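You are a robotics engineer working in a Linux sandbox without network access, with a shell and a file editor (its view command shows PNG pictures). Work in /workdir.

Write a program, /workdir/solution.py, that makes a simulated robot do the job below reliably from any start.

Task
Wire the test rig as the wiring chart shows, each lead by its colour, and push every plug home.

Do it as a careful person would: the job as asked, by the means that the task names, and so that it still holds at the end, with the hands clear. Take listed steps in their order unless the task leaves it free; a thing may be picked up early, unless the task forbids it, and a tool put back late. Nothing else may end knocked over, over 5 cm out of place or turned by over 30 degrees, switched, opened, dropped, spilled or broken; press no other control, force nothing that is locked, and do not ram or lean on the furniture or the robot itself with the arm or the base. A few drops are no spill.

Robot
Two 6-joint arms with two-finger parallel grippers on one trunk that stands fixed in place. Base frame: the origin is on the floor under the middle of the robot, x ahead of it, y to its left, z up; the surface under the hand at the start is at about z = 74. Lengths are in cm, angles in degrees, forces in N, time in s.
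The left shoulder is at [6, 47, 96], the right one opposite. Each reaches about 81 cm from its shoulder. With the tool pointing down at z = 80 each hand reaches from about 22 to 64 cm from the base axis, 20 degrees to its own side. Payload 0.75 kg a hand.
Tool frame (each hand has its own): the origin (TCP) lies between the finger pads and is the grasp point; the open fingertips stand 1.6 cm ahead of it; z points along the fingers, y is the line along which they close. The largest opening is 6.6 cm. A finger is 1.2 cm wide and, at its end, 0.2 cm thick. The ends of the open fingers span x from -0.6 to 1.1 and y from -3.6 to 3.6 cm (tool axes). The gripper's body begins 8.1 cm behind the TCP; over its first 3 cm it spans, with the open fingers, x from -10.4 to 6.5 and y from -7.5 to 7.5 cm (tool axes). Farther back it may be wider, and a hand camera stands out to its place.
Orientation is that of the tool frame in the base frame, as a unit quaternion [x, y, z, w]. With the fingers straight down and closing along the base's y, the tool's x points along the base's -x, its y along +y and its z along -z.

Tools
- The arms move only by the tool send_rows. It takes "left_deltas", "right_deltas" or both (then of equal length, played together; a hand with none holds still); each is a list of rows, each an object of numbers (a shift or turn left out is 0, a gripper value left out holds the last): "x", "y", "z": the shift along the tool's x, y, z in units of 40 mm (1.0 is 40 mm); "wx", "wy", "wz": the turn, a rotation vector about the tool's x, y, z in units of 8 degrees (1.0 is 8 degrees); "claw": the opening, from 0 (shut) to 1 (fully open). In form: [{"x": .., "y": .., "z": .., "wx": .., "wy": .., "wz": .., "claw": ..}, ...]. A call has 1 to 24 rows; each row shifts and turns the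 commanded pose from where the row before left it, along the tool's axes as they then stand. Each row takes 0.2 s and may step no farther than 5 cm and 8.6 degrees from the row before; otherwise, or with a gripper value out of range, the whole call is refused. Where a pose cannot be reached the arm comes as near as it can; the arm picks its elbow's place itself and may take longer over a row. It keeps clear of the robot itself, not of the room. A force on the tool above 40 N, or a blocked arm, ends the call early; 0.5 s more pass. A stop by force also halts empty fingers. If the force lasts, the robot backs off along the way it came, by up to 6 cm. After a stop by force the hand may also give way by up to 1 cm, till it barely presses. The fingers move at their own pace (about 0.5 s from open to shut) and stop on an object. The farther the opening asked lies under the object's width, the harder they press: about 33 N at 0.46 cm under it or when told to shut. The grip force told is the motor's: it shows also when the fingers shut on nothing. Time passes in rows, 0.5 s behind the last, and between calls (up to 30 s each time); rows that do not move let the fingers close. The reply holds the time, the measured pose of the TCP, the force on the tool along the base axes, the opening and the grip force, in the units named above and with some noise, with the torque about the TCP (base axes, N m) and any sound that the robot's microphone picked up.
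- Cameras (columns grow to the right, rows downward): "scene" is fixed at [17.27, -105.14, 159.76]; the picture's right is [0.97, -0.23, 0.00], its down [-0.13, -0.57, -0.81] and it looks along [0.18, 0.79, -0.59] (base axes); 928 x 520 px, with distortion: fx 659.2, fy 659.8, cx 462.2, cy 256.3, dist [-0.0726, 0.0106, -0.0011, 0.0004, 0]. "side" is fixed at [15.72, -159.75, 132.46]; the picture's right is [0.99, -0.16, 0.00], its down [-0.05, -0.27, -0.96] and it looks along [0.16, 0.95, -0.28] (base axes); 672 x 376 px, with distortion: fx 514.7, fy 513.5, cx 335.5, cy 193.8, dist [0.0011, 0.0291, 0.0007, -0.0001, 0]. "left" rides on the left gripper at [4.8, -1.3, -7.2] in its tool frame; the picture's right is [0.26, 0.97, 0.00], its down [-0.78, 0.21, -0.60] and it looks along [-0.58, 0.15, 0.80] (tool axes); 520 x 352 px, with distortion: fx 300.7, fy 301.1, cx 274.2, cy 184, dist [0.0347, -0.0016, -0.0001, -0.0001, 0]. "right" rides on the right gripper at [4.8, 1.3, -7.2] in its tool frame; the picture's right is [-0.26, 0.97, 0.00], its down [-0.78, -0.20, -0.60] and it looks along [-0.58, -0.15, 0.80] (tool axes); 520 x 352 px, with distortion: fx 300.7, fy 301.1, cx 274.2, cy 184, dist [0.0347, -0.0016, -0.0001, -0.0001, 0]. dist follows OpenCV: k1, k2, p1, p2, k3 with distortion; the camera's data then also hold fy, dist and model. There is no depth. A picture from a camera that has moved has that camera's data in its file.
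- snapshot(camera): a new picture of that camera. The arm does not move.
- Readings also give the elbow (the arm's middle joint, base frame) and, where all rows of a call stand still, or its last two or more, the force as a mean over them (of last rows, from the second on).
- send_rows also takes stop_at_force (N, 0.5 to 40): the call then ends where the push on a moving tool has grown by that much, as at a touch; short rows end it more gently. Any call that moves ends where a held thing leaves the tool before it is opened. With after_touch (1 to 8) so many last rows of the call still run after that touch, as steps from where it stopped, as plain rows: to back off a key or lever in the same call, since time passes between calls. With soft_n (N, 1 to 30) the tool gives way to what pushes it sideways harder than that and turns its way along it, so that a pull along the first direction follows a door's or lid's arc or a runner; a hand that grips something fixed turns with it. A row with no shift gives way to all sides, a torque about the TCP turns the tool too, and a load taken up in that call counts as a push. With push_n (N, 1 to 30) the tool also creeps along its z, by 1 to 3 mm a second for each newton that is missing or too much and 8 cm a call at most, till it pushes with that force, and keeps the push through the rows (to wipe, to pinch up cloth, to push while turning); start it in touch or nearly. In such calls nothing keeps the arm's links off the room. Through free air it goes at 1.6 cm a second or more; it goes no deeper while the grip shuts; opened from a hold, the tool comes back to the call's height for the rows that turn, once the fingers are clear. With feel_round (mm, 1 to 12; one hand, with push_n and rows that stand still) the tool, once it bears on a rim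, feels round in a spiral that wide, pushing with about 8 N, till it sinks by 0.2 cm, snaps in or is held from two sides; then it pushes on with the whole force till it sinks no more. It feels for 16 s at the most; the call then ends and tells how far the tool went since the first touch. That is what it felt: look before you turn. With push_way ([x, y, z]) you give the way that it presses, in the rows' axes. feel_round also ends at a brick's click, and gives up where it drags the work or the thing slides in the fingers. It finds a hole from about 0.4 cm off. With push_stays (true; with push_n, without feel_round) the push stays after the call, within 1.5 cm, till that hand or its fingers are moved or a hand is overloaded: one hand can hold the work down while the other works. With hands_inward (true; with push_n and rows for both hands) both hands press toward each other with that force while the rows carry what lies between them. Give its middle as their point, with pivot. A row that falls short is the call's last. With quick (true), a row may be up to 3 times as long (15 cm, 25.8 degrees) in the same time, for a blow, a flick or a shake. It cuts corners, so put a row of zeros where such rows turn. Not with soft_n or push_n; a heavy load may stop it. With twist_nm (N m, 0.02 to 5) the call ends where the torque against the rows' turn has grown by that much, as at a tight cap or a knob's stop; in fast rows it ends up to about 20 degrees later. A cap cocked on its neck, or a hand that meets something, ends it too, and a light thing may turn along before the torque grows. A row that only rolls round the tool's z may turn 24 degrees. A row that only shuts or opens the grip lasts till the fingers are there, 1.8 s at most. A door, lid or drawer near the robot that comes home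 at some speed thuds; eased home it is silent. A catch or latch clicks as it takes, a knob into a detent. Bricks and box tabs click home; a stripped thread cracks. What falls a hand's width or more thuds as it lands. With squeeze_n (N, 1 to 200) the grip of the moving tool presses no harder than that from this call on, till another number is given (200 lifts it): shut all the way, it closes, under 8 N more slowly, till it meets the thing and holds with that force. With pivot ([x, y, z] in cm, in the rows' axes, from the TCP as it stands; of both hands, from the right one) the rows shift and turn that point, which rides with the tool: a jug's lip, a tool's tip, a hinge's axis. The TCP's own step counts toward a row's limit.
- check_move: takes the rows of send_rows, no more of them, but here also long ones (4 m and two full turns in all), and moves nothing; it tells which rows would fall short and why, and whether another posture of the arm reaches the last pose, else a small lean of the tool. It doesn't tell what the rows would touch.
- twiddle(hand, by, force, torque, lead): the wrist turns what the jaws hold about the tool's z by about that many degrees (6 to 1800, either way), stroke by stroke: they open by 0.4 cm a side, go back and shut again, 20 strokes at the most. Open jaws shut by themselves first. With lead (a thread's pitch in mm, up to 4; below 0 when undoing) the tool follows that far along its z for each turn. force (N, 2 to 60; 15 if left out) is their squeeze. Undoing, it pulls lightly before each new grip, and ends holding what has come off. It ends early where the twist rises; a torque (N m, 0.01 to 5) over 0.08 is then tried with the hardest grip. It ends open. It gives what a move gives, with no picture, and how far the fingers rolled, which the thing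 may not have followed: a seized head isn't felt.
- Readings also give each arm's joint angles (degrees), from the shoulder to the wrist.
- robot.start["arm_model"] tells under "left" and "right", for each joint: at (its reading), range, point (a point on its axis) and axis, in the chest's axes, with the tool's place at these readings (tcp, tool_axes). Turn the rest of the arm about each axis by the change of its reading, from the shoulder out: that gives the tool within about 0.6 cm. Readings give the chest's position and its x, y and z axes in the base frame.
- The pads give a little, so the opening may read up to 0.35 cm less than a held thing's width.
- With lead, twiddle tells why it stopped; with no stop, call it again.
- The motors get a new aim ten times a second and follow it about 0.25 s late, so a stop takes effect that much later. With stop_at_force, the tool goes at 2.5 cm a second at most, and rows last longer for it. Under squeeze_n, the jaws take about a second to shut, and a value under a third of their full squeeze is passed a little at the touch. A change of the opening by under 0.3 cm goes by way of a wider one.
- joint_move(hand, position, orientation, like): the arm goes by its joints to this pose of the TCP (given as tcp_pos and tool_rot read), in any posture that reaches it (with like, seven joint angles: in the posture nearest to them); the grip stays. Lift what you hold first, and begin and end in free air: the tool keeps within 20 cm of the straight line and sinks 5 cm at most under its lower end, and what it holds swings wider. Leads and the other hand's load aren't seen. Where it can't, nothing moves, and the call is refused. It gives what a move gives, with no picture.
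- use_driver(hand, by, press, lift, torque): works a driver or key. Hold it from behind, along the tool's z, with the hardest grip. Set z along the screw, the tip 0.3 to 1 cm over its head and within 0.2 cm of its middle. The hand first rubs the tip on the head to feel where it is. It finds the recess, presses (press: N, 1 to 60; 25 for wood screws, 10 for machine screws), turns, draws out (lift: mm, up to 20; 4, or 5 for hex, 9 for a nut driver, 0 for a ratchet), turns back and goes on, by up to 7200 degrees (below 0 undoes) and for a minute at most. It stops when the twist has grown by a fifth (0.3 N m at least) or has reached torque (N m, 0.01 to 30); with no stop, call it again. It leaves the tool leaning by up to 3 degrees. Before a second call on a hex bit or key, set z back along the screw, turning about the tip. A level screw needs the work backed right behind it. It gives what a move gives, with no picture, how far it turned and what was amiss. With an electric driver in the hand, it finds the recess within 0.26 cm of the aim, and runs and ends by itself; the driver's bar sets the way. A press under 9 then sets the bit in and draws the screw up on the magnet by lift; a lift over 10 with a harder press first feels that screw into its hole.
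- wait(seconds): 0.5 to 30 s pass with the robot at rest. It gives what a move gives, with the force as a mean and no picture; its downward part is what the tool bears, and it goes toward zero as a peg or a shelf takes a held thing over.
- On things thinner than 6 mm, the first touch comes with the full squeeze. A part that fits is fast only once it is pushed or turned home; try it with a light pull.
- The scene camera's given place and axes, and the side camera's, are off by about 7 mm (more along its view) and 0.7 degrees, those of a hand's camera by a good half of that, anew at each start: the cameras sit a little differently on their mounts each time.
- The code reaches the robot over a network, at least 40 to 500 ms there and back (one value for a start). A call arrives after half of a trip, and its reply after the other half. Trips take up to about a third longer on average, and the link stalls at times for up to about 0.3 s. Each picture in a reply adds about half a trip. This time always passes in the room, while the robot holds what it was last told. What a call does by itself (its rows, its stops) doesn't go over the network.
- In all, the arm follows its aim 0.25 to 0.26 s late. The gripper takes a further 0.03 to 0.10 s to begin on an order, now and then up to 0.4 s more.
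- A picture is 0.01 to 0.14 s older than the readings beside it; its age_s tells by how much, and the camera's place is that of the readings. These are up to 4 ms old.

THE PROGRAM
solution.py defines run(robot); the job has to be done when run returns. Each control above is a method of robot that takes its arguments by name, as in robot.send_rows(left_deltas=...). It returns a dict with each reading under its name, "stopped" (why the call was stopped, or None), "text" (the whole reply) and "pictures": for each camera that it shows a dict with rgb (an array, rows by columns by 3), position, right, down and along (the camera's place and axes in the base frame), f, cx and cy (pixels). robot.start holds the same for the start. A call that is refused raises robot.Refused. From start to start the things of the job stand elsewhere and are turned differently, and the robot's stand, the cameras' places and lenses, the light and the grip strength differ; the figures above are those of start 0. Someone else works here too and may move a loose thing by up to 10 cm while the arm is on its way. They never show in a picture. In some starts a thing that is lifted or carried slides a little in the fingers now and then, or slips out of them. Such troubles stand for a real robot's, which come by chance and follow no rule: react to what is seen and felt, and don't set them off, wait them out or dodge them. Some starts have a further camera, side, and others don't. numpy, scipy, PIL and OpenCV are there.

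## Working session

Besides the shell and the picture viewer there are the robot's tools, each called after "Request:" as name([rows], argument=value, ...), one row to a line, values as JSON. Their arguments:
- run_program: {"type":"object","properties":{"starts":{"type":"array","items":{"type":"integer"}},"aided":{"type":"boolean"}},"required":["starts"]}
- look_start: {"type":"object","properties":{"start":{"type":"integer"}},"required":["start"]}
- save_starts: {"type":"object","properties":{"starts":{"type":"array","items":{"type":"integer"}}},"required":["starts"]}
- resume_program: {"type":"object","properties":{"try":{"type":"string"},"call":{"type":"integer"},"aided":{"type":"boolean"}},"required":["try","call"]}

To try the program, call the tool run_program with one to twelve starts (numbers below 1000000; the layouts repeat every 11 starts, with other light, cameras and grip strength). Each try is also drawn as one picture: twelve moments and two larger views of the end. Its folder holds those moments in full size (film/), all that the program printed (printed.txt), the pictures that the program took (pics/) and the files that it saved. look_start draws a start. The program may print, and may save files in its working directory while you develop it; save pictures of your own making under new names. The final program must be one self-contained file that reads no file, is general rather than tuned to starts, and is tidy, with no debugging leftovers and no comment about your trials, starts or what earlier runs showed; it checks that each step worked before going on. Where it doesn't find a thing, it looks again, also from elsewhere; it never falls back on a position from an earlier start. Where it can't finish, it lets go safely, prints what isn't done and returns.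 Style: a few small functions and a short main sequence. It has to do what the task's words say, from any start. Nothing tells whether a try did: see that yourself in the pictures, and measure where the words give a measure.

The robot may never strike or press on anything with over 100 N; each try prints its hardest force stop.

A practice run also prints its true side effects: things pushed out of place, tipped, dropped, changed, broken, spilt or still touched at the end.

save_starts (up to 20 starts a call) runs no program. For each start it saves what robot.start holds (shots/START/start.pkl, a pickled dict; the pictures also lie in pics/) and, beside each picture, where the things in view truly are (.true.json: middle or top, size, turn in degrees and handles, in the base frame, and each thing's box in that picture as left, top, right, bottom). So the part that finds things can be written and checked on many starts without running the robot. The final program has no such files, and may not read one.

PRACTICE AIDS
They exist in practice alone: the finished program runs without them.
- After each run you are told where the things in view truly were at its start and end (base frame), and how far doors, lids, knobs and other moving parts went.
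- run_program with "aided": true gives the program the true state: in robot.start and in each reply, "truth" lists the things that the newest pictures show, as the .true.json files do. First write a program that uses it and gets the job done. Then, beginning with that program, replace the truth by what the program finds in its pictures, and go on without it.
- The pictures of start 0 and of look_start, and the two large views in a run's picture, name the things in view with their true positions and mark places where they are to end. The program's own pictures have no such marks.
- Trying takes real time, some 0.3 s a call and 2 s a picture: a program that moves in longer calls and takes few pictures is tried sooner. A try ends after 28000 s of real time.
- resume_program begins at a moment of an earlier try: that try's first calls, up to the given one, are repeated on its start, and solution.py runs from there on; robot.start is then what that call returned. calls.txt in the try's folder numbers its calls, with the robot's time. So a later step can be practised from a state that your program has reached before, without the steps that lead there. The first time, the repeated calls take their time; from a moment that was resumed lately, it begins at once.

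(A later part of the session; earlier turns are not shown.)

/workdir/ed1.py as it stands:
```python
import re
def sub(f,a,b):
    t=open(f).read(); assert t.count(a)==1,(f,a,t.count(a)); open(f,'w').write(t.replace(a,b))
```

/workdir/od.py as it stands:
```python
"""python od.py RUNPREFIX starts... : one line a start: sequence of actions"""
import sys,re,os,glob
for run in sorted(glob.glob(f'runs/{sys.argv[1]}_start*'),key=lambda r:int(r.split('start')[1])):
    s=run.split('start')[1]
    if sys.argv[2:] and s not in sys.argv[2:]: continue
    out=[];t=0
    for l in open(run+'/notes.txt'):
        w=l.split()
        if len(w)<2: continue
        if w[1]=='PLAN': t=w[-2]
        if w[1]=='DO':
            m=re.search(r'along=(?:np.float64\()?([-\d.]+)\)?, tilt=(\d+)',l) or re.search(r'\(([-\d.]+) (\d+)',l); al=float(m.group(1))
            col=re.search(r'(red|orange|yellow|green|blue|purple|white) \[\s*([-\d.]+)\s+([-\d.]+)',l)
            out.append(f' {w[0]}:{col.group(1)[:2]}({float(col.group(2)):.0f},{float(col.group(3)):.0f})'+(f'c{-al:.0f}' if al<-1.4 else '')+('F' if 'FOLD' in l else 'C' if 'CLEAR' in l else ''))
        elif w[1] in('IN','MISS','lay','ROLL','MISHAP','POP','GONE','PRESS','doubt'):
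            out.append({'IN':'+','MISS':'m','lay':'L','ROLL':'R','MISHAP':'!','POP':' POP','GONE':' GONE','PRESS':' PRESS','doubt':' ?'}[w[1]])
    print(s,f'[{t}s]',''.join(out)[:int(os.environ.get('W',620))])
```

Request:
run_program(starts=[99,100,101,102,103,104,105,106,107,108,109,110])

```text
start 99: the program ran to its end; ended at 2097 s after 1435 calls; force stops 1, the hardest at 40 N; side effects: none; picture: runs/027_start99/film.png
truly, at the start (base frame, cm): red lead middle [36.0, 39.3, 74.3]; red plug middle [48.0, 42.7, 74.6], turned -89.0 degrees; red plug middle [48.2, 36.5, 74.6], turned -89.0 degrees; orange lead middle [35.6, 17.8, 74.7]; orange plug middle [47.8, 17.9, 74.6], turned -101.0 degrees; orange plug middle [46.6, 11.8, 74.6], turned -101.0 degrees; blue lead middle [26.2, 18.0, 74.2]; blue plug middle [36.3, 25.8, 74.7], turned -67.0 degrees; blue plug middle [38.7, 20.1, 74.7], turned -67.0 degrees; white lead middle [34.0, -6.0, 74.3]; white plug middle [46.5, -5.1, 74.6], turned -100.0 degrees; white plug middle [45.4, -11.2, 74.6], turned -100.0 degrees; purple lead middle [39.1, 7.8, 74.3]; purple plug middle [51.6, 6.4, 74.6], turned -111.0 degrees; purple plug middle [49.4, 0.6, 74.6], turned -111.0 degrees; green lead middle [36.4, -37.9, 74.3]
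truly, at the end (base frame, cm): red lead middle [44.5, 24.0, 77.0]; red plug middle [53.8, 10.4, 77.2], turned -89.0 degrees; red plug middle [53.8, 37.3, 77.2], turned -89.0 degrees; orange lead middle [42.4, 33.8, 75.6]; orange plug middle [53.8, 41.7, 77.2], turned -89.0 degrees; orange plug middle [53.8, 30.2, 77.2], turned -89.0 degrees; blue lead middle [45.8, 25.5, 77.6]; blue plug middle [54.0, 25.8, 77.2], turned 90.0 degrees; blue plug middle [56.8, 22.4, 76.4], turned 134.0 degrees; white lead middle [42.2, 10.0, 75.6]; white plug middle [53.8, 18.3, 77.3], turned -89.0 degrees; white plug middle [53.8, 1.6, 77.2], turned -90.0 degrees; purple lead middle [42.2, -7.5, 75.4]; purple plug middle [53.8, -2.8, 77.2], turned -90.0 degrees; purple plug middle [53.8, -15.0, 77.3], turned -90.0 degrees; green lead middle [43.8, -15.1, 75.7]
Trouble: stopped in row 1 (left hand): the force on the tool passed its limit at 40 N (the readings are from after the stop); the commanded pose is now the measured one
Not wired: CONTROLLER socket 2

start 100: the program ran to its end; ended at 1359 s after 920 calls; force stops 0; side effects: none; picture: runs/027_start100/film.png
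truly, at the start (base frame, cm): red lead middle [33.1, 37.8, 74.3]; red plug middle [44.9, 42.1, 74.6], turned -85.0 degrees; red plug middle [45.5, 35.9, 74.6], turned -85.0 degrees; orange lead middle [37.8, 18.1, 74.8]; orange plug middle [50.1, 19.4, 74.6], turned -99.0 degrees; orange plug middle [49.1, 13.2, 74.6], turned -99.0 degrees; blue lead middle [29.7, 17.3, 74.3]; blue plug middle [41.8, 21.0, 74.7], turned -87.0 degrees; blue plug middle [42.1, 14.8, 74.7], turned -87.0 degrees; white lead middle [34.2, -5.6, 74.4]; white plug middle [47.0, -6.9, 74.6], turned -110.0 degrees; white plug middle [44.1, -12.6, 74.6], turned -108.0 degrees; purple lead middle [33.7, -1.0, 74.4]; purple plug middle [44.1, 6.1, 74.6], turned -73.0 degrees; purple plug middle [46.0, 0.2, 74.6], turned -72.0 degrees; green lead middle [34.8, -38.9, 74.3]
truly, at the end (base frame, cm): red lead middle [43.7, 23.7, 75.8]; red plug middle [53.7, 37.3, 77.3], turned -89.0 degrees; red plug middle [53.8, 10.4, 77.2], turned -90.0 degrees; orange lead middle [42.2, 34.4, 75.5]; orange plug middle [53.8, 41.7, 77.2], turned -90.0 degrees; orange plug middle [53.8, 30.2, 77.2], turned -90.0 degrees; blue lead middle [44.5, 17.3, 75.8]; blue plug middle [54.0, 25.7, 77.2], turned 91.0 degrees; blue plug middle [53.9, 6.1, 77.2], turned 86.0 degrees; white lead middle [44.5, 7.6, 76.4]; white plug middle [53.8, 18.2, 77.2], turned 92.0 degrees; white plug middle [53.7, 1.8, 77.2], turned 84.0 degrees; purple lead middle [45.2, -3.5, 75.8]; purple plug middle [53.8, -2.8, 77.2], turned 90.0 degrees; purple plug middle [53.8, -15.1, 77.2], turned 89.0 degrees; green lead middle [42.2, -14.6, 75.5]
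Trouble: a finger came down on something
Trouble: a finger came down on something

start 101: the program ran to its end; ended at 1453 s after 920 calls; force stops 0; side effects: none; picture: runs/027_start101/film.png
truly, at the start (base frame, cm): red lead middle [37.5, 41.0, 74.4]; red plug middle [50.2, 45.3, 74.6], turned -82.0 degrees; red plug middle [48.7, 40.0, 74.6], turned -80.0 degrees; orange lead middle [31.5, 15.1, 74.3]; orange plug middle [43.4, 19.3, 74.6], turned -85.0 degrees; orange plug middle [43.9, 13.1, 74.6], turned -85.0 degrees; blue lead middle [41.0, 33.4, 74.4]; blue plug middle [53.4, 33.9, 74.7], turned -103.0 degrees; blue plug middle [52.6, 27.8, 74.7], turned -102.0 degrees; white lead middle [38.5, -9.0, 74.3]; white plug middle [50.4, -5.4, 74.6], turned -87.0 degrees; white plug middle [50.7, -11.6, 74.6], turned -87.0 degrees; purple lead middle [40.2, 3.0, 74.3]; purple plug middle [52.0, 7.2, 74.6], turned -85.0 degrees; purple plug middle [52.6, 1.0, 74.6], turned -85.0 degrees; green lead middle [29.4, -33.2, 74.4]
truly, at the end (base frame, cm): red lead middle [44.6, 23.9, 76.3]; red plug middle [53.7, 37.2, 77.3], turned 35.0 degrees; red plug middle [53.8, 10.4, 77.2], turned 90.0 degrees; orange lead middle [43.3, 32.8, 75.8]; orange plug middle [53.8, 41.6, 77.2], turned -88.0 degrees; orange plug middle [53.8, 30.2, 77.2], turned -90.0 degrees; blue lead middle [42.7, 16.8, 75.4]; blue plug middle [53.9, 25.8, 77.2], turned -90.0 degrees; blue plug middle [54.0, 6.0, 77.2], turned -90.0 degrees; white lead middle [42.2, 10.1, 75.6]; white plug middle [53.8, 18.3, 77.3], turned -89.0 degrees; white plug middle [53.7, 1.6, 77.3], turned -91.0 degrees; purple lead middle [42.0, -8.7, 75.4]; purple plug middle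 [53.8, -2.8, 77.2], turned -90.0 degrees; purple plug middle [53.8, -15.1, 77.2], turned -90.0 degrees; green lead middle [43.8, -15.1, 75.8]
Trouble: a finger came down on something
The plug has come out of SUPPLY socket 2

start 102: the program ran to its end; ended at 1364 s after 831 calls; force stops 0; side effects: none; picture: runs/027_start102/film.png
truly, at the start (base frame, cm): red lead middle [34.0, 35.4, 74.4]; red plug middle [42.3, 44.9, 74.6], turned -59.0 degrees; red plug middle [45.6, 39.7, 74.6], turned -58.0 degrees; orange lead middle [33.7, 14.4, 74.3]; orange plug middle [44.4, 17.5, 74.6], turned -70.0 degrees; orange plug middle [46.5, 11.7, 74.6], turned -70.0 degrees; blue lead middle [29.1, 31.9, 74.4]; blue plug middle [41.9, 33.2, 74.7], turned -97.0 degrees; blue plug middle [40.7, 27.0, 74.7], turned -99.0 degrees; white lead middle [35.6, -5.9, 74.3]; white plug middle [47.4, -1.8, 74.6], turned -86.0 degrees; white plug middle [47.9, -8.0, 74.6], turned -86.0 degrees; purple lead middle [27.2, 9.1, 74.3]; purple plug middle [39.8, 8.7, 74.6], turned -106.0 degrees; purple plug middle [38.0, 2.7, 74.6], turned -106.0 degrees; green lead middle [34.8, -21.3, 74.3]
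truly, at the end (base frame, cm): red lead middle [39.8, 28.9, 76.6]; red plug middle [48.8, 15.4, 77.3], turned -90.0 degrees; red plug middle [48.8, 42.3, 77.2], turned -90.0 degrees; orange lead middle [38.4, 41.3, 75.6]; orange plug middle [48.8, 35.2, 77.2], turned -90.0 degrees; orange plug middle [48.8, 46.7, 77.3], turned -89.0 degrees; blue lead middle [37.7, 21.1, 75.4]; blue plug middle [49.0, 30.8, 77.2], turned -90.0 degrees; blue plug middle [49.0, 11.0, 77.2], turned -90.0 degrees; white lead middle [39.0, 13.7, 75.5]; white plug middle [48.8, 6.6, 77.2], turned -91.0 degrees; white plug middle [48.8, 23.3, 77.2], turned -90.0 degrees; purple lead middle [39.2, 0.8, 75.5]; purple plug middle [48.8, 2.2, 77.3], turned -90.0 degrees; purple plug middle [48.8, -10.1, 77.2], turned -90.0 degrees; green lead middle [38.8, -10.0, 75.7]
Trouble: a finger came down on something

start 103: the program ran to its end; ended at 2121 s after 1278 calls; force stops 0; side effects: none; picture: runs/027_start103/film.png
truly, at the start (base frame, cm): red lead middle [28.0, 47.7, 74.3]; red plug middle [40.2, 44.9, 74.6], turned -117.0 degrees; red plug middle [37.3, 39.4, 74.6], turned -117.0 degrees; orange lead middle [27.4, 25.8, 74.4]; orange plug middle [39.0, 20.8, 74.7], turned -118.0 degrees; orange plug middle [35.1, 16.2, 74.7], turned -128.0 degrees; blue lead middle [31.0, 24.3, 74.4]; blue plug middle [40.3, 33.0, 74.7], turned -65.0 degrees; blue plug middle [43.2, 27.4, 74.7], turned -60.0 degrees; white lead middle [26.2, -9.9, 74.3]; white plug middle [36.8, -3.3, 74.6], turned -72.0 degrees; white plug middle [38.7, -9.2, 74.6], turned -72.0 degrees; purple lead middle [34.0, 3.6, 74.3]; purple plug middle [46.6, 3.7, 74.6], turned -104.0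 degrees; purple plug middle [45.1, -2.3, 74.6], turned -104.0 degrees; green lead middle [35.6, -36.4, 74.3]
truly, at the end (base frame, cm): red lead middle [30.9, 53.1, 74.3]; red plug middle [42.5, 58.0, 74.6], turned -74.0 degrees; red plug middle [43.1, 52.4, 74.6], turned -87.0 degrees; orange lead middle [32.4, 36.7, 75.2]; orange plug middle [16.5, 35.8, 69.2], turned 65.0 degrees; orange plug middle [48.8, 46.6, 77.2], turned -85.0 degrees; blue lead middle [38.9, 24.2, 75.3]; blue plug middle [49.0, 30.8, 77.2], turned -90.0 degrees; blue plug middle [49.0, 11.0, 77.3], turned -90.0 degrees; white lead middle [29.9, -20.8, 74.5]; white plug middle [32.0, -10.8, 74.7], turned -89.0 degrees; white plug middle [43.8, -16.4, 74.9], turned -72.0 degrees; purple lead middle [36.9, -3.5, 75.6]; purple plug middle [48.8, 2.2, 77.3], turned -90.0 degrees; purple plug middle [48.7, -10.1, 77.3], turned -91.0 degrees; green lead middle [31.5, -40.3, 74.3]
Not wired: SUPPLY socket 2
Not wired: SCANNER socket 1
Not wired: CAMERA socket 1
Not wired: CONTROLLER socket 1
Not wired: CONTROLLER socket 3
Not wired: CONTROLLER socket 5
Not wired: DRIVE socket 1

start 104: the program ran to its end; ended at 1260 s after 771 calls; force stops 0; side effects: none; picture: runs/027_start104/film.png
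truly, at the start (base frame, cm): red lead middle [27.8, 41.5, 74.3]; red plug middle [39.5, 45.8, 74.6], turned -84.0 degrees; red plug middle [40.1, 39.6, 74.6], turned -84.0 degrees; orange lead middle [27.9, 16.3, 74.5]; orange plug middle [39.0, 11.0, 75.1], turned -128.0 degrees; orange plug middle [36.9, 7.9, 74.7], turned -120.0 degrees; blue lead middle [34.4, 13.7, 74.3]; blue plug middle [46.3, 18.6, 74.7], turned -88.0 degrees; blue plug middle [46.9, 12.3, 74.7], turned -80.0 degrees; white lead middle [29.9, -5.5, 74.3]; white plug middle [42.4, -5.4, 74.6], turned -104.0 degrees; white plug middle [40.9, -11.5, 74.6], turned -104.0 degrees; purple lead middle [34.4, 3.4, 74.3]; purple plug middle [46.6, 6.2, 74.6], turned -90.0 degrees; purple plug middle [46.4, 0.0, 74.6], turned -92.0 degrees; green lead middle [31.0, -34.7, 74.3]
truly, at the end (base frame, cm): red lead middle [39.9, 23.9, 76.7]; red plug middle [48.8, 10.4, 77.3], turned -90.0 degrees; red plug middle [48.8, 37.3, 77.3], turned -90.0 degrees; orange lead middle [37.0, 36.4, 75.4]; orange plug middle [48.8, 41.7, 77.1], turned -90.0 degrees; orange plug middle [48.8, 30.2, 77.2], turned -90.0 degrees; blue lead middle [37.5, 15.9, 75.5]; blue plug middle [48.9, 25.8, 77.2], turned -90.0 degrees; blue plug middle [49.0, 6.0, 77.3], turned -90.0 degrees; white lead middle [37.3, 10.2, 75.5]; white plug middle [48.8, 18.3, 77.2], turned -90.0 degrees; white plug middle [48.8, 1.6, 77.1], turned -90.0 degrees; purple lead middle [36.9, -8.5, 75.4]; purple plug middle [48.8, -2.8, 77.3], turned -90.0 degrees; purple plug middle [48.7, -15.0, 77.2], turned -91.0 degrees; green lead middle [38.8, -15.1, 75.7]
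Trouble: the fingers shut on nothing

start 105: the program ran to its end; ended at 1837 s after 1224 calls; force stops 0; side effects: none; picture: runs/027_start105/film.png
truly, at the start (base frame, cm): red lead middle [34.5, 52.2, 74.3]; red plug middle [46.9, 50.2, 74.6], turned -113.0 degrees; red plug middle [44.4, 44.5, 74.6], turned -113.0 degrees; orange lead middle [31.5, 16.3, 74.4]; orange plug middle [42.5, 22.3, 74.6], turned -75.0 degrees; orange plug middle [44.1, 16.3, 74.6], turned -76.0 degrees; blue lead middle [35.8, 27.0, 74.3]; blue plug middle [47.2, 32.5, 74.7], turned -79.0 degrees; blue plug middle [48.4, 26.5, 74.7], turned -79.0 degrees; white lead middle [34.8, -0.8, 74.3]; white plug middle [47.1, -3.4, 74.6], turned -116.0 degrees; white plug middle [44.4, -8.9, 74.6], turned -116.0 degrees; purple lead middle [40.6, 12.4, 74.3]; purple plug middle [52.8, 9.6, 74.6], turned -117.0 degrees; purple plug middle [50.0, 4.1, 74.6], turned -117.0 degrees; green lead middle [39.3, -21.5, 74.4]
truly, at the end (base frame, cm): red lead middle [44.6, 28.9, 76.6]; red plug middle [53.8, 15.4, 77.2], turned -90.0 degrees; orange lead middle [41.9, 41.3, 75.6]; orange plug middle [53.8, 46.7, 77.2], turned -90.0 degrees; orange plug middle [53.8, 35.2, 77.3], turned -90.0 degrees; blue lead middle [42.6, 21.0, 75.4]; blue plug middle [54.0, 30.8, 77.2], turned -90.0 degrees; blue plug middle [54.0, 11.0, 77.3], turned -90.0 degrees; white lead middle [42.2, 15.1, 75.6]; white plug middle [53.7, 23.3, 77.2], turned -90.0 degrees; white plug middle [53.8, 6.6, 77.2], turned -90.0 degrees; purple lead middle [42.0, -3.7, 75.4]; purple plug middle [53.8, 2.2, 77.3], turned -90.0 degrees; purple plug middle [53.8, -10.1, 77.2], turned -90.0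 degrees; green lead middle [45.0, -8.8, 76.8]; green plug middle [54.0, -17.6, 77.2], turned 90.0 degrees

start 106: the program ran to its end; ended at 1825 s after 973 calls; force stops 0; side effects: none; picture: runs/027_start106/film.png
truly, at the start (base frame, cm): red lead middle [35.5, 49.0, 74.3]; red plug middle [48.0, 48.0, 74.6], turned -109.0 degrees; red plug middle [46.0, 42.1, 74.6], turned -109.0 degrees; orange lead middle [29.0, 13.9, 74.3]; orange plug middle [38.4, 22.8, 74.6], turned -59.0 degrees; orange plug middle [40.5, 17.3, 74.7], turned -59.0 degrees; blue lead middle [34.7, 31.8, 74.3]; blue plug middle [46.7, 36.0, 74.7], turned -85.0 degrees; blue plug middle [47.2, 29.8, 74.7], turned -85.0 degrees; white lead middle [27.4, -8.0, 74.3]; white plug middle [38.2, -1.6, 74.6], turned -74.0 degrees; white plug middle [39.9, -7.6, 74.6], turned -74.0 degrees; purple lead middle [35.0, 8.2, 74.4]; purple plug middle [47.2, 10.9, 74.6], turned -89.0 degrees; purple plug middle [47.2, 4.9, 74.6], turned -93.0 degrees; green lead middle [35.8, -35.1, 74.3]
truly, at the end (base frame, cm): red lead middle [39.8, 28.8, 76.7]; red plug middle [48.8, 15.4, 77.3], turned -90.0 degrees; red plug middle [48.8, 42.3, 77.3], turned -89.0 degrees; orange lead middle [38.3, 41.1, 75.5]; orange plug middle [48.8, 35.2, 77.2], turned -90.0 degrees; orange plug middle [48.8, 46.7, 77.3], turned -89.0 degrees; blue lead middle [37.6, 21.0, 75.5]; blue plug middle [48.9, 30.8, 77.2], turned -90.0 degrees; blue plug middle [49.0, 11.0, 77.3], turned -90.0 degrees; white lead middle [37.3, 14.9, 75.6]; white plug middle [48.8, 23.3, 77.3], turned -89.0 degrees; white plug middle [48.8, 6.6, 77.3], turned -90.0 degrees; purple lead middle [37.0,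 -3.6, 75.4]; purple plug middle [48.8, 2.2, 77.2], turned -90.0 degrees; purple plug middle [48.8, -10.1, 77.2], turned -90.0 degrees; green lead middle [37.1, -9.5, 75.8]

start 107: the program ran to its end; ended at 1706 s after 1061 calls; force stops 0; side effects: none; picture: runs/027_start107/film.png
truly, at the start (base frame, cm): red lead middle [27.8, 52.1, 74.3]; red plug middle [40.0, 49.2, 74.6], turned -118.0 degrees; red plug middle [37.1, 43.7, 74.6], turned -118.0 degrees; orange lead middle [33.7, 23.7, 74.3]; orange plug middle [46.3, 24.6, 74.6], turned -100.0 degrees; orange plug middle [45.1, 18.5, 74.6], turned -100.0 degrees; blue lead middle [35.0, 40.0, 74.3]; blue plug middle [47.6, 40.2, 74.7], turned -103.0 degrees; blue plug middle [46.3, 34.1, 74.7], turned -103.0 degrees; white lead middle [31.8, 2.5, 74.3]; white plug middle [43.9, -0.9, 74.6], turned -115.0 degrees; white plug middle [40.7, -6.1, 74.6], turned -119.0 degrees; purple lead middle [33.3, 6.4, 74.3]; purple plug middle [44.6, 11.4, 74.6], turned -84.0 degrees; purple plug middle [46.0, 5.3, 74.6], turned -82.0 degrees; green lead middle [27.9, -34.1, 74.3]
truly, at the end (base frame, cm): red lead middle [39.8, 28.9, 76.7]; red plug middle [48.8, 15.4, 77.3], turned -90.0 degrees; red plug middle [48.8, 42.3, 77.2], turned -89.0 degrees; orange lead middle [38.3, 41.4, 75.4]; orange plug middle [48.8, 35.2, 77.2], turned -90.0 degrees; orange plug middle [48.8, 46.7, 77.3], turned 172.0 degrees; blue lead middle [37.6, 21.1, 75.5]; blue plug middle [49.0, 30.8, 77.2], turned -90.0 degrees; blue plug middle [48.9, 11.0, 77.3], turned -90.0 degrees; white lead middle [39.0, 14.2, 76.4]; white plug middle [48.7, 6.7, 77.2], turned 86.0 degrees; white plug middle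 [48.8, 23.2, 77.3], turned -89.0 degrees; purple lead middle [39.5, 1.4, 76.0]; purple plug middle [48.7, 2.3, 77.1], turned -92.0 degrees; purple plug middle [48.8, -10.1, 77.2], turned -90.0 degrees; green lead middle [38.8, -10.0, 75.6]
Trouble: a finger came down on something

start 108: the program ran to its end; ended at 2056 s after 1141 calls; force stops 1, the hardest at 45 N; side effects: none; picture: runs/027_start108/film.png
truly, at the start (base frame, cm): red lead middle [34.9, 32.2, 74.3]; red plug middle [44.3, 40.4, 74.6], turned -63.0 degrees; red plug middle [47.1, 34.9, 74.6], turned -63.0 degrees; orange lead middle [32.8, 8.6, 74.4]; orange plug middle [45.3, 9.5, 74.6], turned -100.0 degrees; orange plug middle [44.2, 3.3, 74.6], turned -100.0 degrees; blue lead middle [35.3, 22.4, 74.3]; blue plug middle [47.0, 27.3, 74.7], turned -82.0 degrees; blue plug middle [48.0, 21.1, 74.7], turned -82.0 degrees; white lead middle [31.5, -11.2, 74.4]; white plug middle [42.0, -4.1, 74.6], turned -69.0 degrees; white plug middle [43.8, -10.0, 74.6], turned -70.0 degrees; purple lead middle [40.4, 5.3, 74.3]; purple plug middle [52.8, 5.1, 74.6], turned -106.0 degrees; purple plug middle [51.3, -0.9, 74.6], turned -105.0 degrees; green lead middle [30.8, -37.5, 74.3]
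truly, at the end (base frame, cm): red lead middle [45.2, 23.6, 76.5]; red plug middle [53.7, 10.4, 77.3], turned -90.0 degrees; red plug middle [53.8, 37.3, 77.2], turned -89.0 degrees; orange lead middle [43.1, 35.5, 76.6]; orange plug middle [53.8, 30.2, 77.2], turned -90.0 degrees; orange plug middle [53.8, 41.7, 77.2], turned 89.0 degrees; blue lead middle [42.9, 17.0, 75.3]; blue plug middle [53.9, 25.8, 77.2], turned -90.0 degrees; blue plug middle [54.0, 6.0, 77.2], turned -91.0 degrees; white lead middle [44.3, 9.4, 75.7]; white plug middle [53.8, 1.7, 77.2], turned -92.0 degrees; white plug middle [53.8, 18.2, 77.3], turned -89.0 degrees; purple lead middle [42.0, -8.0, 75.3]; purple plug middle [53.8, -2.8, 77.1], turned -90.0 degrees; purple plug middle [53.8, -15.0, 77.2], turned -91.0 degrees; green lead middle [43.8, -15.1, 75.6]
The plug has come out of SUPPLY socket 1
The plug has come out of SCANNER socket 1
Trouble: a finger came down on something
Trouble with the left hand: stopped in row 1 (left hand): the force on the tool passed its limit at 45 N (the readings are from after the stop); the commanded pose is now the measured one

start 109: the program ran to its end; ended at 2202 s after 1241 calls; force stops 0; side effects: none; picture: runs/027_start109/film.png
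truly, at the start (base frame, cm): red lead middle [37.9, 40.7, 74.3]; red plug middle [50.3, 42.6, 74.6], turned -96.0 degrees; red plug middle [49.6, 36.4, 74.6], turned -96.0 degrees; orange lead middle [36.9, 7.8, 74.5]; orange plug middle [45.3, 17.1, 74.7], turned -59.0 degrees; orange plug middle [48.7, 11.9, 74.6], turned -55.0 degrees; blue lead middle [39.7, 13.3, 74.4]; blue plug middle [48.1, 22.8, 74.7], turned -54.0 degrees; blue plug middle [51.5, 17.6, 74.7], turned -56.0 degrees; white lead middle [38.5, -15.9, 74.3]; white plug middle [47.1, -7.0, 74.6], turned -58.0 degrees; white plug middle [50.5, -12.1, 74.6], turned -58.0 degrees; purple lead middle [35.7, 6.4, 74.8]; purple plug middle [48.2, 7.0, 74.7], turned -102.0 degrees; purple plug middle [47.0, 0.8, 74.6], turned -100.0 degrees; green lead middle [36.9, -32.2, 74.3]
truly, at the end (base frame, cm): red lead middle [30.0, 15.5, 74.3]; red plug middle [34.3, 29.5, 74.6], turned -27.0 degrees; red plug middle [41.7, 19.1, 74.6], turned -50.0 degrees; orange lead middle [25.9, 38.1, 70.1]; orange plug middle [27.6, 22.9, 74.9], turned 168.0 degrees; orange plug middle [23.5, 41.0, 53.3], turned 165.0 degrees; blue lead middle [30.3, 45.4, 75.0]; blue plug middle [43.4, 49.5, 74.7], turned 96.0 degrees; blue plug middle [32.6, 38.3, 74.8], turned -5.0 degrees; white lead middle [42.3, 10.5, 75.5]; white plug middle [53.8, 18.3, 77.2], turned -89.0 degrees; white plug middle [53.8, 1.6, 77.2], turned -91.0 degrees; purple lead middle [30.9, 43.4, 76.3]; purple plug middle [31.3, 32.7, 74.6], turned -2.0 degrees; purple plug middle [26.6, 48.3, 74.9], turned -38.0 degrees; green lead middle [46.0, -15.1, 76.9]
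Trouble: the fingers shut on nothing
Trouble: a finger came down on something
The plug has come out of FORCE socket 1
Trouble: a finger came down on something
Trouble: stopped in row 2 (left hand): the arm was blocked (hand on something outside); the commanded pose is now the measured one
Trouble with the left hand: stopped in row 4 (left hand): the arm was blocked (forearm on something outside); the commanded pose is now the measured one
Not wired: SUPPLY socket 1
Not wired: SUPPLY socket 2
Not wired: SCANNER socket 1
Not wired: SCANNER socket 2
Not wired: CONTROLLER socket 1
Not wired: CONTROLLER socket 2
Not wired: CONTROLLER socket 4
Not wired: FORCE socket 1

start 110: the program ran to its end; ended at 1468 s after 921 calls; force stops 0; side effects: none; picture: runs/027_start110/film.png
truly, at the start (base frame, cm): red lead middle [36.0, 39.3, 74.3]; red plug middle [48.0, 42.7, 74.6], turned -89.0 degrees; red plug middle [48.2, 36.5, 74.6], turned -89.0 degrees; orange lead middle [35.6, 17.8, 74.7]; orange plug middle [47.8, 17.9, 74.6], turned -101.0 degrees; orange plug middle [46.6, 11.8, 74.6], turned -101.0 degrees; blue lead middle [26.2, 18.0, 74.2]; blue plug middle [36.3, 25.8, 74.7], turned -67.0 degrees; blue plug middle [38.7, 20.1, 74.7], turned -67.0 degrees; white lead middle [34.0, -6.0, 74.3]; white plug middle [46.5, -5.1, 74.6], turned -100.0 degrees; white plug middle [45.4, -11.2, 74.6], turned -100.0 degrees; purple lead middle [39.1, 7.8, 74.3]; purple plug middle [51.6, 6.4, 74.6], turned -111.0 degrees; purple plug middle [49.4, 0.6, 74.6], turned -111.0 degrees; green lead middle [36.4, -37.9, 74.3]
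truly, at the end (base frame, cm): red lead middle [44.8, 23.9, 76.6]; red plug middle [53.8, 10.4, 77.2], turned -90.0 degrees; red plug middle [53.8, 37.3, 77.2], turned -89.0 degrees; orange lead middle [42.1, 36.9, 75.6]; orange plug middle [53.8, 41.7, 77.2], turned -90.0 degrees; orange plug middle [53.8, 30.2, 77.2], turned -90.0 degrees; blue lead middle [42.6, 15.7, 75.4]; blue plug middle [53.9, 25.8, 77.3], turned -89.0 degrees; blue plug middle [54.0, 6.0, 77.1], turned -90.0 degrees; white lead middle [42.2, 10.0, 75.5]; white plug middle [53.7, 18.3, 77.3], turned -89.0 degrees; white plug middle [53.8, 1.6, 77.2], turned -90.0 degrees; purple lead middle [41.9, -8.5, 75.4]; purple plug middle [53.8, -2.8, 77.3], turned -90.0 degrees; purple plug middle [53.7, -15.0, 77.2], turned -91.0 degrees; green lead middle [42.2, -14.6, 75.6]
```

```bash
cd /workdir && python - <<'E'
from ed1 import sub
sub('od.py',"        if w[1]=='PLAN': t=w[-2]\n","        if w[1]=='PLAN': t=w[-2]\n        if w[1]=='SCRAMBLED' and not os.environ.get('ALL'): out=[f'(from {w[0]}, {w[2][:-3]}s)']\n")
E
W=1700 python od.py 027; cat t30.py | head -30
```

```text
99 [2088s] (from 214, 318s) 248:or(-8,13)FL 278:bl(-7,21)FL 309:bl(-7,25)CL 339:bl(-7,11)FL 376:gr(-7,-43)CL 392:gr(-7,-37)CL 415:re(-14,50)CL 429:re(-14,43)CL 451:bl(-15,37)CL 484:ye(-12,-11)mmmmmmmmL 650:ye(-6,-33)c3L 689:ye(-14,-4)+ 714:ye(-13,-39)+ 755:pu(-8,-3)c3CL 771:pu(-13,-3)CL 789:pu(-9,2)CL 821:or(-10,23)+ 849:bl(-20,13)CL 866:bl(-7,13)CL 881:or(-5,15)+ 922:bl(-13,10)! 959:bl(-7,6)m+ 1003:wh(-9,-7)+ 1031:wh(-10,-10)+ 1061:re(-6,46)+ 1086:re(-8,51)+ 1112:pu(-7,-17)+ 1137:pu(-10,-18)+ 1161:gr(-7,-42)+ 1186:gr(-8,-47)+
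100 [1306s] (from 242, 367s) 278:or(-7,29)CL 295:or(-5,23)CL 324:ye(-6,-35)CL 341:ye(-14,-29)CL 366:bl(-19,18)! 378:bl(-16,19)+ 402:bl(-19,18)! 414:bl(-19,18)+ 452:wh(-13,-13)L 493:wh(-17,-11)+ 519:wh(-7,15)+ 557:or(-13,37)CL 574:or(-15,16)CL 589:or(-15,23)CL 618:re(-11,30)m+ 651:re(-10,27)+ 686:pu(-16,-5)+ 720:pu(-12,-13)+ 746:gr(-14,-33)+ 773:gr(-12,-37)+ 802:ye(-10,-49)+ 828:ye(-9,-52)+ 856:or(-7,45)+ 882:or(-13,51)+
101 [1342s] (from 198, 334s) 235:gr(-15,-41)CL 249:gr(-13,-33)CL 273:ye(-10,-14)! 285:ye(-10,-14)+ 312:ye(-11,-9)+ 352:pu(-14,2)CL 367:pu(-16,1)CL 385:pu(-14,7)CL 419:or(-13,20)+ 445:or(-11,13)+ 484:bl(-10,20)+ 509:bl(-5,27)+ 544:wh(-13,-3)+ 573:wh(-8,-10)+ 603:re(-13,42)+ 628:re(-15,42)c15L GONE POP 667:re(-14,40)+ 692:pu(-7,-17)+ 717:pu(-8,-22)+ 742:gr(-7,-42)+ 767:gr(-7,-46)+ ? ? 827:re(-1,32)c17L 844:re(-6,32)+ PRESS PRESS
102 [1303s] (from 178, 294s) 212:re(-8,38)CL 228:re(-6,35)CL 250:bl(-12,18)CL 266:bl(-9,13)CL 293:gr(-13,-33)CL 309:gr(-11,-26)CL 336:or(-6,11)+ 360:or(-6,8)+ 404:bl(-7,23)+ 428:bl(-7,17)+ 458:wh(-4,-19)L 489:wh(-5,-13)+ 515:wh(-6,-22)L 530:wh(-6,-11)+ 569:ye(-12,-21)m+ 607:ye(-12,-19)+ 639:pu(-13,-7)! 651:pu(-13,-7)+ 675:pu(-5,-11)L 690:pu(-8,-10)+ 716:gr(-7,-42)+ 742:gr(-8,-46)+ 769:re(-7,46)+ 794:re(-8,51)+
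103 [2031s] (from 210, 338s) 244:gr(-2,-44)CL 258:gr(-5,-39)CL 281:re(-10,38)CL 295:re(-13,33)CL 317:or(-15,16)L 348:bl(-12,16)CL 365:bl(-9,15)CL 393:bl(-9,7)FL 422:bl(-8,8)CL 436:bl(-13,3)CL 466:or(-19,14)+ 491:gr(-8,-47)CL 507:gr(-7,-42)CL 521:gr(-7,-50)CL 537:gr(-8,-54)CL 554:bl(-9,18)CL 568:bl(-6,23)CL 582:bl(-7,19)CL 596:bl(-7,23)CL 610:bl(-7,19)CL 624:bl(-7,23)CL 638:bl(-7,19)CL 655:gr(-7,-47)CL 671:gr(-8,-43)CL 685:gr(-7,-50)CL 701:gr(-8,-55)CL 718:bl(-7,23)CL 735:ye(-12,-16)+ 765:ye(-13,-6)+ 795:wh(-14,-14)c5CL 811:wh(-17,-18)CL 826:wh(-7,-18)CL 840:wh(-15,-16)CL 856:wh(-6,-23)CL 872:pu(-7,-9)CL 887:wh(-6,-19)CL 904:pu(-6,-7)+ 930:pu(-7,-11)+ 954:gr(-7,-48)CL 970:gr(-8,-43)CL 984:gr(-7,-50)CL 1000:gr(-8,-54)CL 1017:bl(-6,19)CL 1031:bl(-14,13)CL 1045:bl(-7,18)CL 1061:bl(-6,26)CL 1076:bl(-6,19)CL 1090:bl(-9,17)CL 1106:bl(-6,25)CL 1123:gr(-7,-47)CL 1139:gr(-8,-43)CL 1153:gr(-7,-49)CL 1169:gr(-8,-55)CL 1186:bl(-6,19)CL 1200:bl(-7,23)+ 1224:bl(-9,16)+ 1250:wh(-11,-17)L
104 [1197s] (from 180, 317s) 214:re(-11,44)CL 228:re(-10,39)CL 251:gr(-4,-32)CL 267:gr(-7,-27)CL 293:ye(-14,-21)+ 320:ye(-12,-16)+ 358:or(-11,22)+ 383:or(-10,14)! 396:or(-9,14)+ 430:bl(-5,18)+ 453:bl(-4,14)m+ 492:pu(-6,-9)CL 509:pu(-8,-4)CL 540:wh(-8,-7)+ 568:wh(-10,-11)m+ 606:pu(-7,-18)+ 632:pu(-8,-22)+ 657:gr(-7,-42)+ 681:gr(-8,-47)+ 709:re(-7,46)+ 734:re(-8,51)+
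105 [1728s] (from 231, 373s) 264:gr(-11,-24)CL 281:gr(-11,-21)CL 306:ye(-13,-17)CL 323:ye(-14,-12)CL 338:ye(-14,-17)CL 368:pu(-6,-7)CL 384:pu(-8,-4)CL 415:bl(-15,11)CL 429:bl(-15,17)CL 462:re(-4,37)CL 478:re(-7,33)CL 500:or(-13,16)+ 526:or(-11,11)m+ 568:bl(-7,3)+ 594:bl(-8,-0)+ 626:wh(-8,-10)+ 654:wh(-11,-14)m+ 692:pu(-7,-22)L 724:pu(-7,-27)+ 749:pu(-8,-9)+ ? ? ? 792:re(-7,46)+ 816:re(-8,51)+ 844:ye(-7,-34)+ 873:ye(-5,-40)+ 903:gr(-12,-47)L 933:gr(-7,-21)c3L 956:gr(-12,-23)+ ? ? ? ? 1054:gr(-15,-48)c14L 1076:gr(-14,-44)c17L 1097:gr(-13,-44)c11L 1144:gr(-13,-31)+ PRESS PRESS
106 [1754s] (from 207, 397s) 241:wh(-11,-9)FL 272:re(-9,32)CL 288:re(-9,27)CL 315:ye(-13,-23)CL 332:ye(-11,-18)CL 362:wh(-4,-24)CL 394:wh(-12,-3)CL 421:pu(-4,6)CL 436:pu(-6,-1)CL 454:pu(-11,11)CL 490:bl(-3,23)CL 507:bl(-5,29)CL 531:or(-8,9)+ 555:or(-10,6)+ 600:bl(-7,23)+ 627:bl(-8,17)+ 659:wh(-8,-6)+ 687:wh(-10,-9)m+ 724:re(-7,46)m+ 757:re(-8,51)+ 784:pu(-13,-16)+ 812:pu(-11,-18)m+ 849:gr(-13,-27)+ 875:gr(-9,-33)+ 903:ye(-7,-42)m+ 935:ye(-8,-46)+
107 [1648s] (from 228, 358s) 261:bl(-4,28)CL 277:bl(-4,33)CL 304:ye(-16,-34)CL 318:ye(-14,-40)CL 345:gr(-8,-45)CL 359:gr(-9,-40)CL 382:re(-10,43)CL 396:re(-13,37)CL 418:or(-15,11)+ 443:or(-16,3)+ 488:ye(-7,-31)m+ 520:ye(-7,-25)+ 551:wh(-13,-7)CL 567:wh(-16,-3)CL 601:pu(-13,-1)CL 618:pu(-17,2)CL 648:pu(-9,-13)CL 673:bl(-7,23)+ 697:bl(-8,17)+ 728:re(-7,46)+ 752:re(-8,51)+ 782:wh(-12,-17)C! 794:wh(-12,-17)CL 818:pu(-10,-7)+ 842:wh(-8,-15)c3L 857:wh(-14,-10)L 873:wh(-16,-4)+ 898:wh(-7,-19)LR 912:wh(-5,-15)L 927:wh(-15,1)+ 956:pu(-5,-5)c9L 972:pu(-12,-9)+ 997:gr(-7,-42)+ 1022:gr(-8,-47)+
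108 [1988s] (from 228, 418s) 263:pu(-12,5)FL 292:pu(-14,11)FL 320:re(-13,35)CL 336:re(-12,27)CL 362:bl(-8,28)CL 378:bl(-5,34)CL 404:or(-10,8)+ 428:or(-11,2)+ 475:pu(-6,-1)m+ 510:pu(-9,4)+ 544:bl(-6,23)+ 568:bl(-8,18)+ 593:gr(-9,-32)CL 611:gr(-9,-24)CL ? 639:wh(-12,-15)c14L 665:wh(-15,-13)L 695:wh(-14,-8)m+ 727:wh(-12,-20)L 742:wh(-9,-10)+ 773:ye(-6,-28)+ 798:ye(-3,-23)+ 829:re(-8,41)+ 852:re(-12,46)c17L GONE POP 892:re(-13,44)c13L 909:or(-2,35)c16L POP GONE 947:or(-2,31)c9L 962:or(-9,33)! 973:gr(-7,-42)+ 997:gr(-9,-46)+ 1023:or(-9,33)c11L 1042:or(-15,33)c9L 1058:or(-17,32)+ 1081:or(-12,37)+ 1104:re(-24,43)+
109 [2166s] (from 242, 412s) 282:or(-16,21)FL 308:or(-22,35)CL 326:or(-15,29)c14CL 340:or(-18,28)CL 356:or(-18,37)CL 387:gr(-15,-29)CL 404:gr(-13,-24)CL 430:ye(-13,-20)+ 457:ye(-15,-15)+ 493:wh(-8,-8)L 524:wh(-13,1)+ 553:wh(-6,-10)+ 584:pu(-27,26)L 606:pu(-21,22)L 637:pu(-22,-3)+ 668:bl(-16,20)C! 680:bl(-16,19)CL POP GONE 719:gr(-7,-42)mmmmmmmmL 880:gr(-10,-47)+ ? 908:gr(-6,-20)LR 923:gr(-11,-7)+ 957:bl(-4,37)CL 983:pu(-19,43)CL 1000:pu(-13,3)CL 1029:pu(-5,38)FL ? ? 1068:pu(-15,25)C! 1080:pu(-15,25)CLR 1095:pu(-13,20)CL 1111:pu(-9,43)CL ? ? ? 1149:pu(-6,34)L 1189:bl(-11,40)CL 1205:bl(-10,18)CLR! ?
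110 [1412s] (from 189, 304s) 223:or(-13,20)FL 250:ye(-8,-28)CL 266:ye(-11,-22)CL 293:re(-7,41)CL 307:re(-8,36)CL 333:wh(-9,-7)CL 347:wh(-11,-12)CL 374:or(-10,25)CL 394:or(-20,9)CL 429:pu(-11,8)CL 444:pu(-9,3)CL 462:pu(-13,13)CL 497:wh(-10,-1)+ 525:wh(-8,-6)+ 561:bl(-22,26)c6L 588:bl(-21,19)m+ 623:bl(-19,28)+ 655:or(-9,40)+ 678:or(-7,35)+ 705:re(-6,46)+ 729:re(-7,52)+ 757:pu(-13,-12)+ 781:pu(-11,-16)+ 809:gr(-12,-25)+ 834:gr(-13,-31)+ 860:ye(-7,-37)+ 883:ye(-8,-42)+
"""python t30.py cols scale y0,y1 START:i,j : mosaic + layers + traces"""
from jl import *
import sys,glob
cols=int(sys.argv[1]); s=int(sys.argv[2]); y0,y1=map(float,sys.argv[3].split(',')); ims=[]
for a in sys.argv[4:]:
    run,ii=a.split(':'); run=run if '_' in run else sorted(glob.glob(f'runs/*_start{run}'))[-1][5:]
    for i in map(int,ii.split(',')):
        job=jobat(run,i); im,px=mosaic(job,s,(2,-34),(y1,y0))
        ys,xs=np.meshgrid(np.arange(y1,y0,-1/s),np.arange(2,-34,-1/s)); L=job.colours_at(np.dstack([xs,ys]))
        lay=np.clip(np.einsum('cij,ck->ijk',L,np.array([BGR[c] for c in COLOURS],float)),0,255).astype(np.uint8).copy()
        lines={c:course(job,c) for c in COLOURS if job.loose(c)}; passes,unc=crossings(job,lines)
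        for c,l in lines.items():
            for p in l: cv2.circle(im,px(p),1,(0,0,0),-1)
            for e in passes:
                if e.upper==c: cv2.circle(im,px(l[e.indices[c]]),6,BGR[c],2)
        for p in unc: cv2.drawMarker(im,px(p),(0,0,255),cv2.MARKER_SQUARE,14,1)
        cv2.putText(im,f'{run.split("start")[1]}:{i}',(3,im.shape[0]-6),0,0.55,(0,255,255),2); ims+=[im,lay]
mont(ims,'v/a.png',cols,1)
```

```bash
cd /workdir; wc -l src/*.py; ls runs | tail -15; cat fin.py; cat mk.sh mks.sh
```

```text
   126 src/a_head.py
   335 src/b2_plugs.py
   204 src/b_view.py
   263 src/c_arm.py
   383 src/d_job.py
   256 src/e_lie.py
   159 src/e_plan.py
   407 src/f_work.py
  2133 total
026_start75
026_start76
026_start87
027_start100
027_start101
027_start102
027_start103
027_start104
027_start105
027_start106
027_start107
027_start108
027_start109
027_start110
027_start99
import re,ast
mods='a_head b_view b2_plugs c_arm d_job e_lie e_plan f_work'.split()
text=''.join(open(f'src/{m}.py').read() for m in mods)
lines=[l for l in text.split('\n') if not re.match(r'\s*note\(',l) and not l.rstrip().endswith('# dev')]
text='\n'.join(lines)
text=re.sub(r'\n+(# -{20,})',r'\n\n\n\1',text)
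text=re.sub(r'\n{4,}','\n\n\n',text).rstrip('\n')+'\n'
ast.parse(text)
assert 'note(' not in text
open('final.py','w').write(text)
print(len(text.split('\n')),'lines; longest',max(map(len,text.split('\n'))))
#!/bin/bash
cd /workdir; python build.py src/d_job.py src/e_lie.py src/e_plan.py src/f_work.py devnote.py devrec.py && python -m py_compile solution.py && python -m pyflakes solution.py 2>/dev/null | head
#!/bin/bash
cd /workdir; python build.py src/d_job.py src/e_lie.py src/e_plan.py src/f_work.py devnote.py devrec.py devscr.py && python -m py_compile solution.py
```

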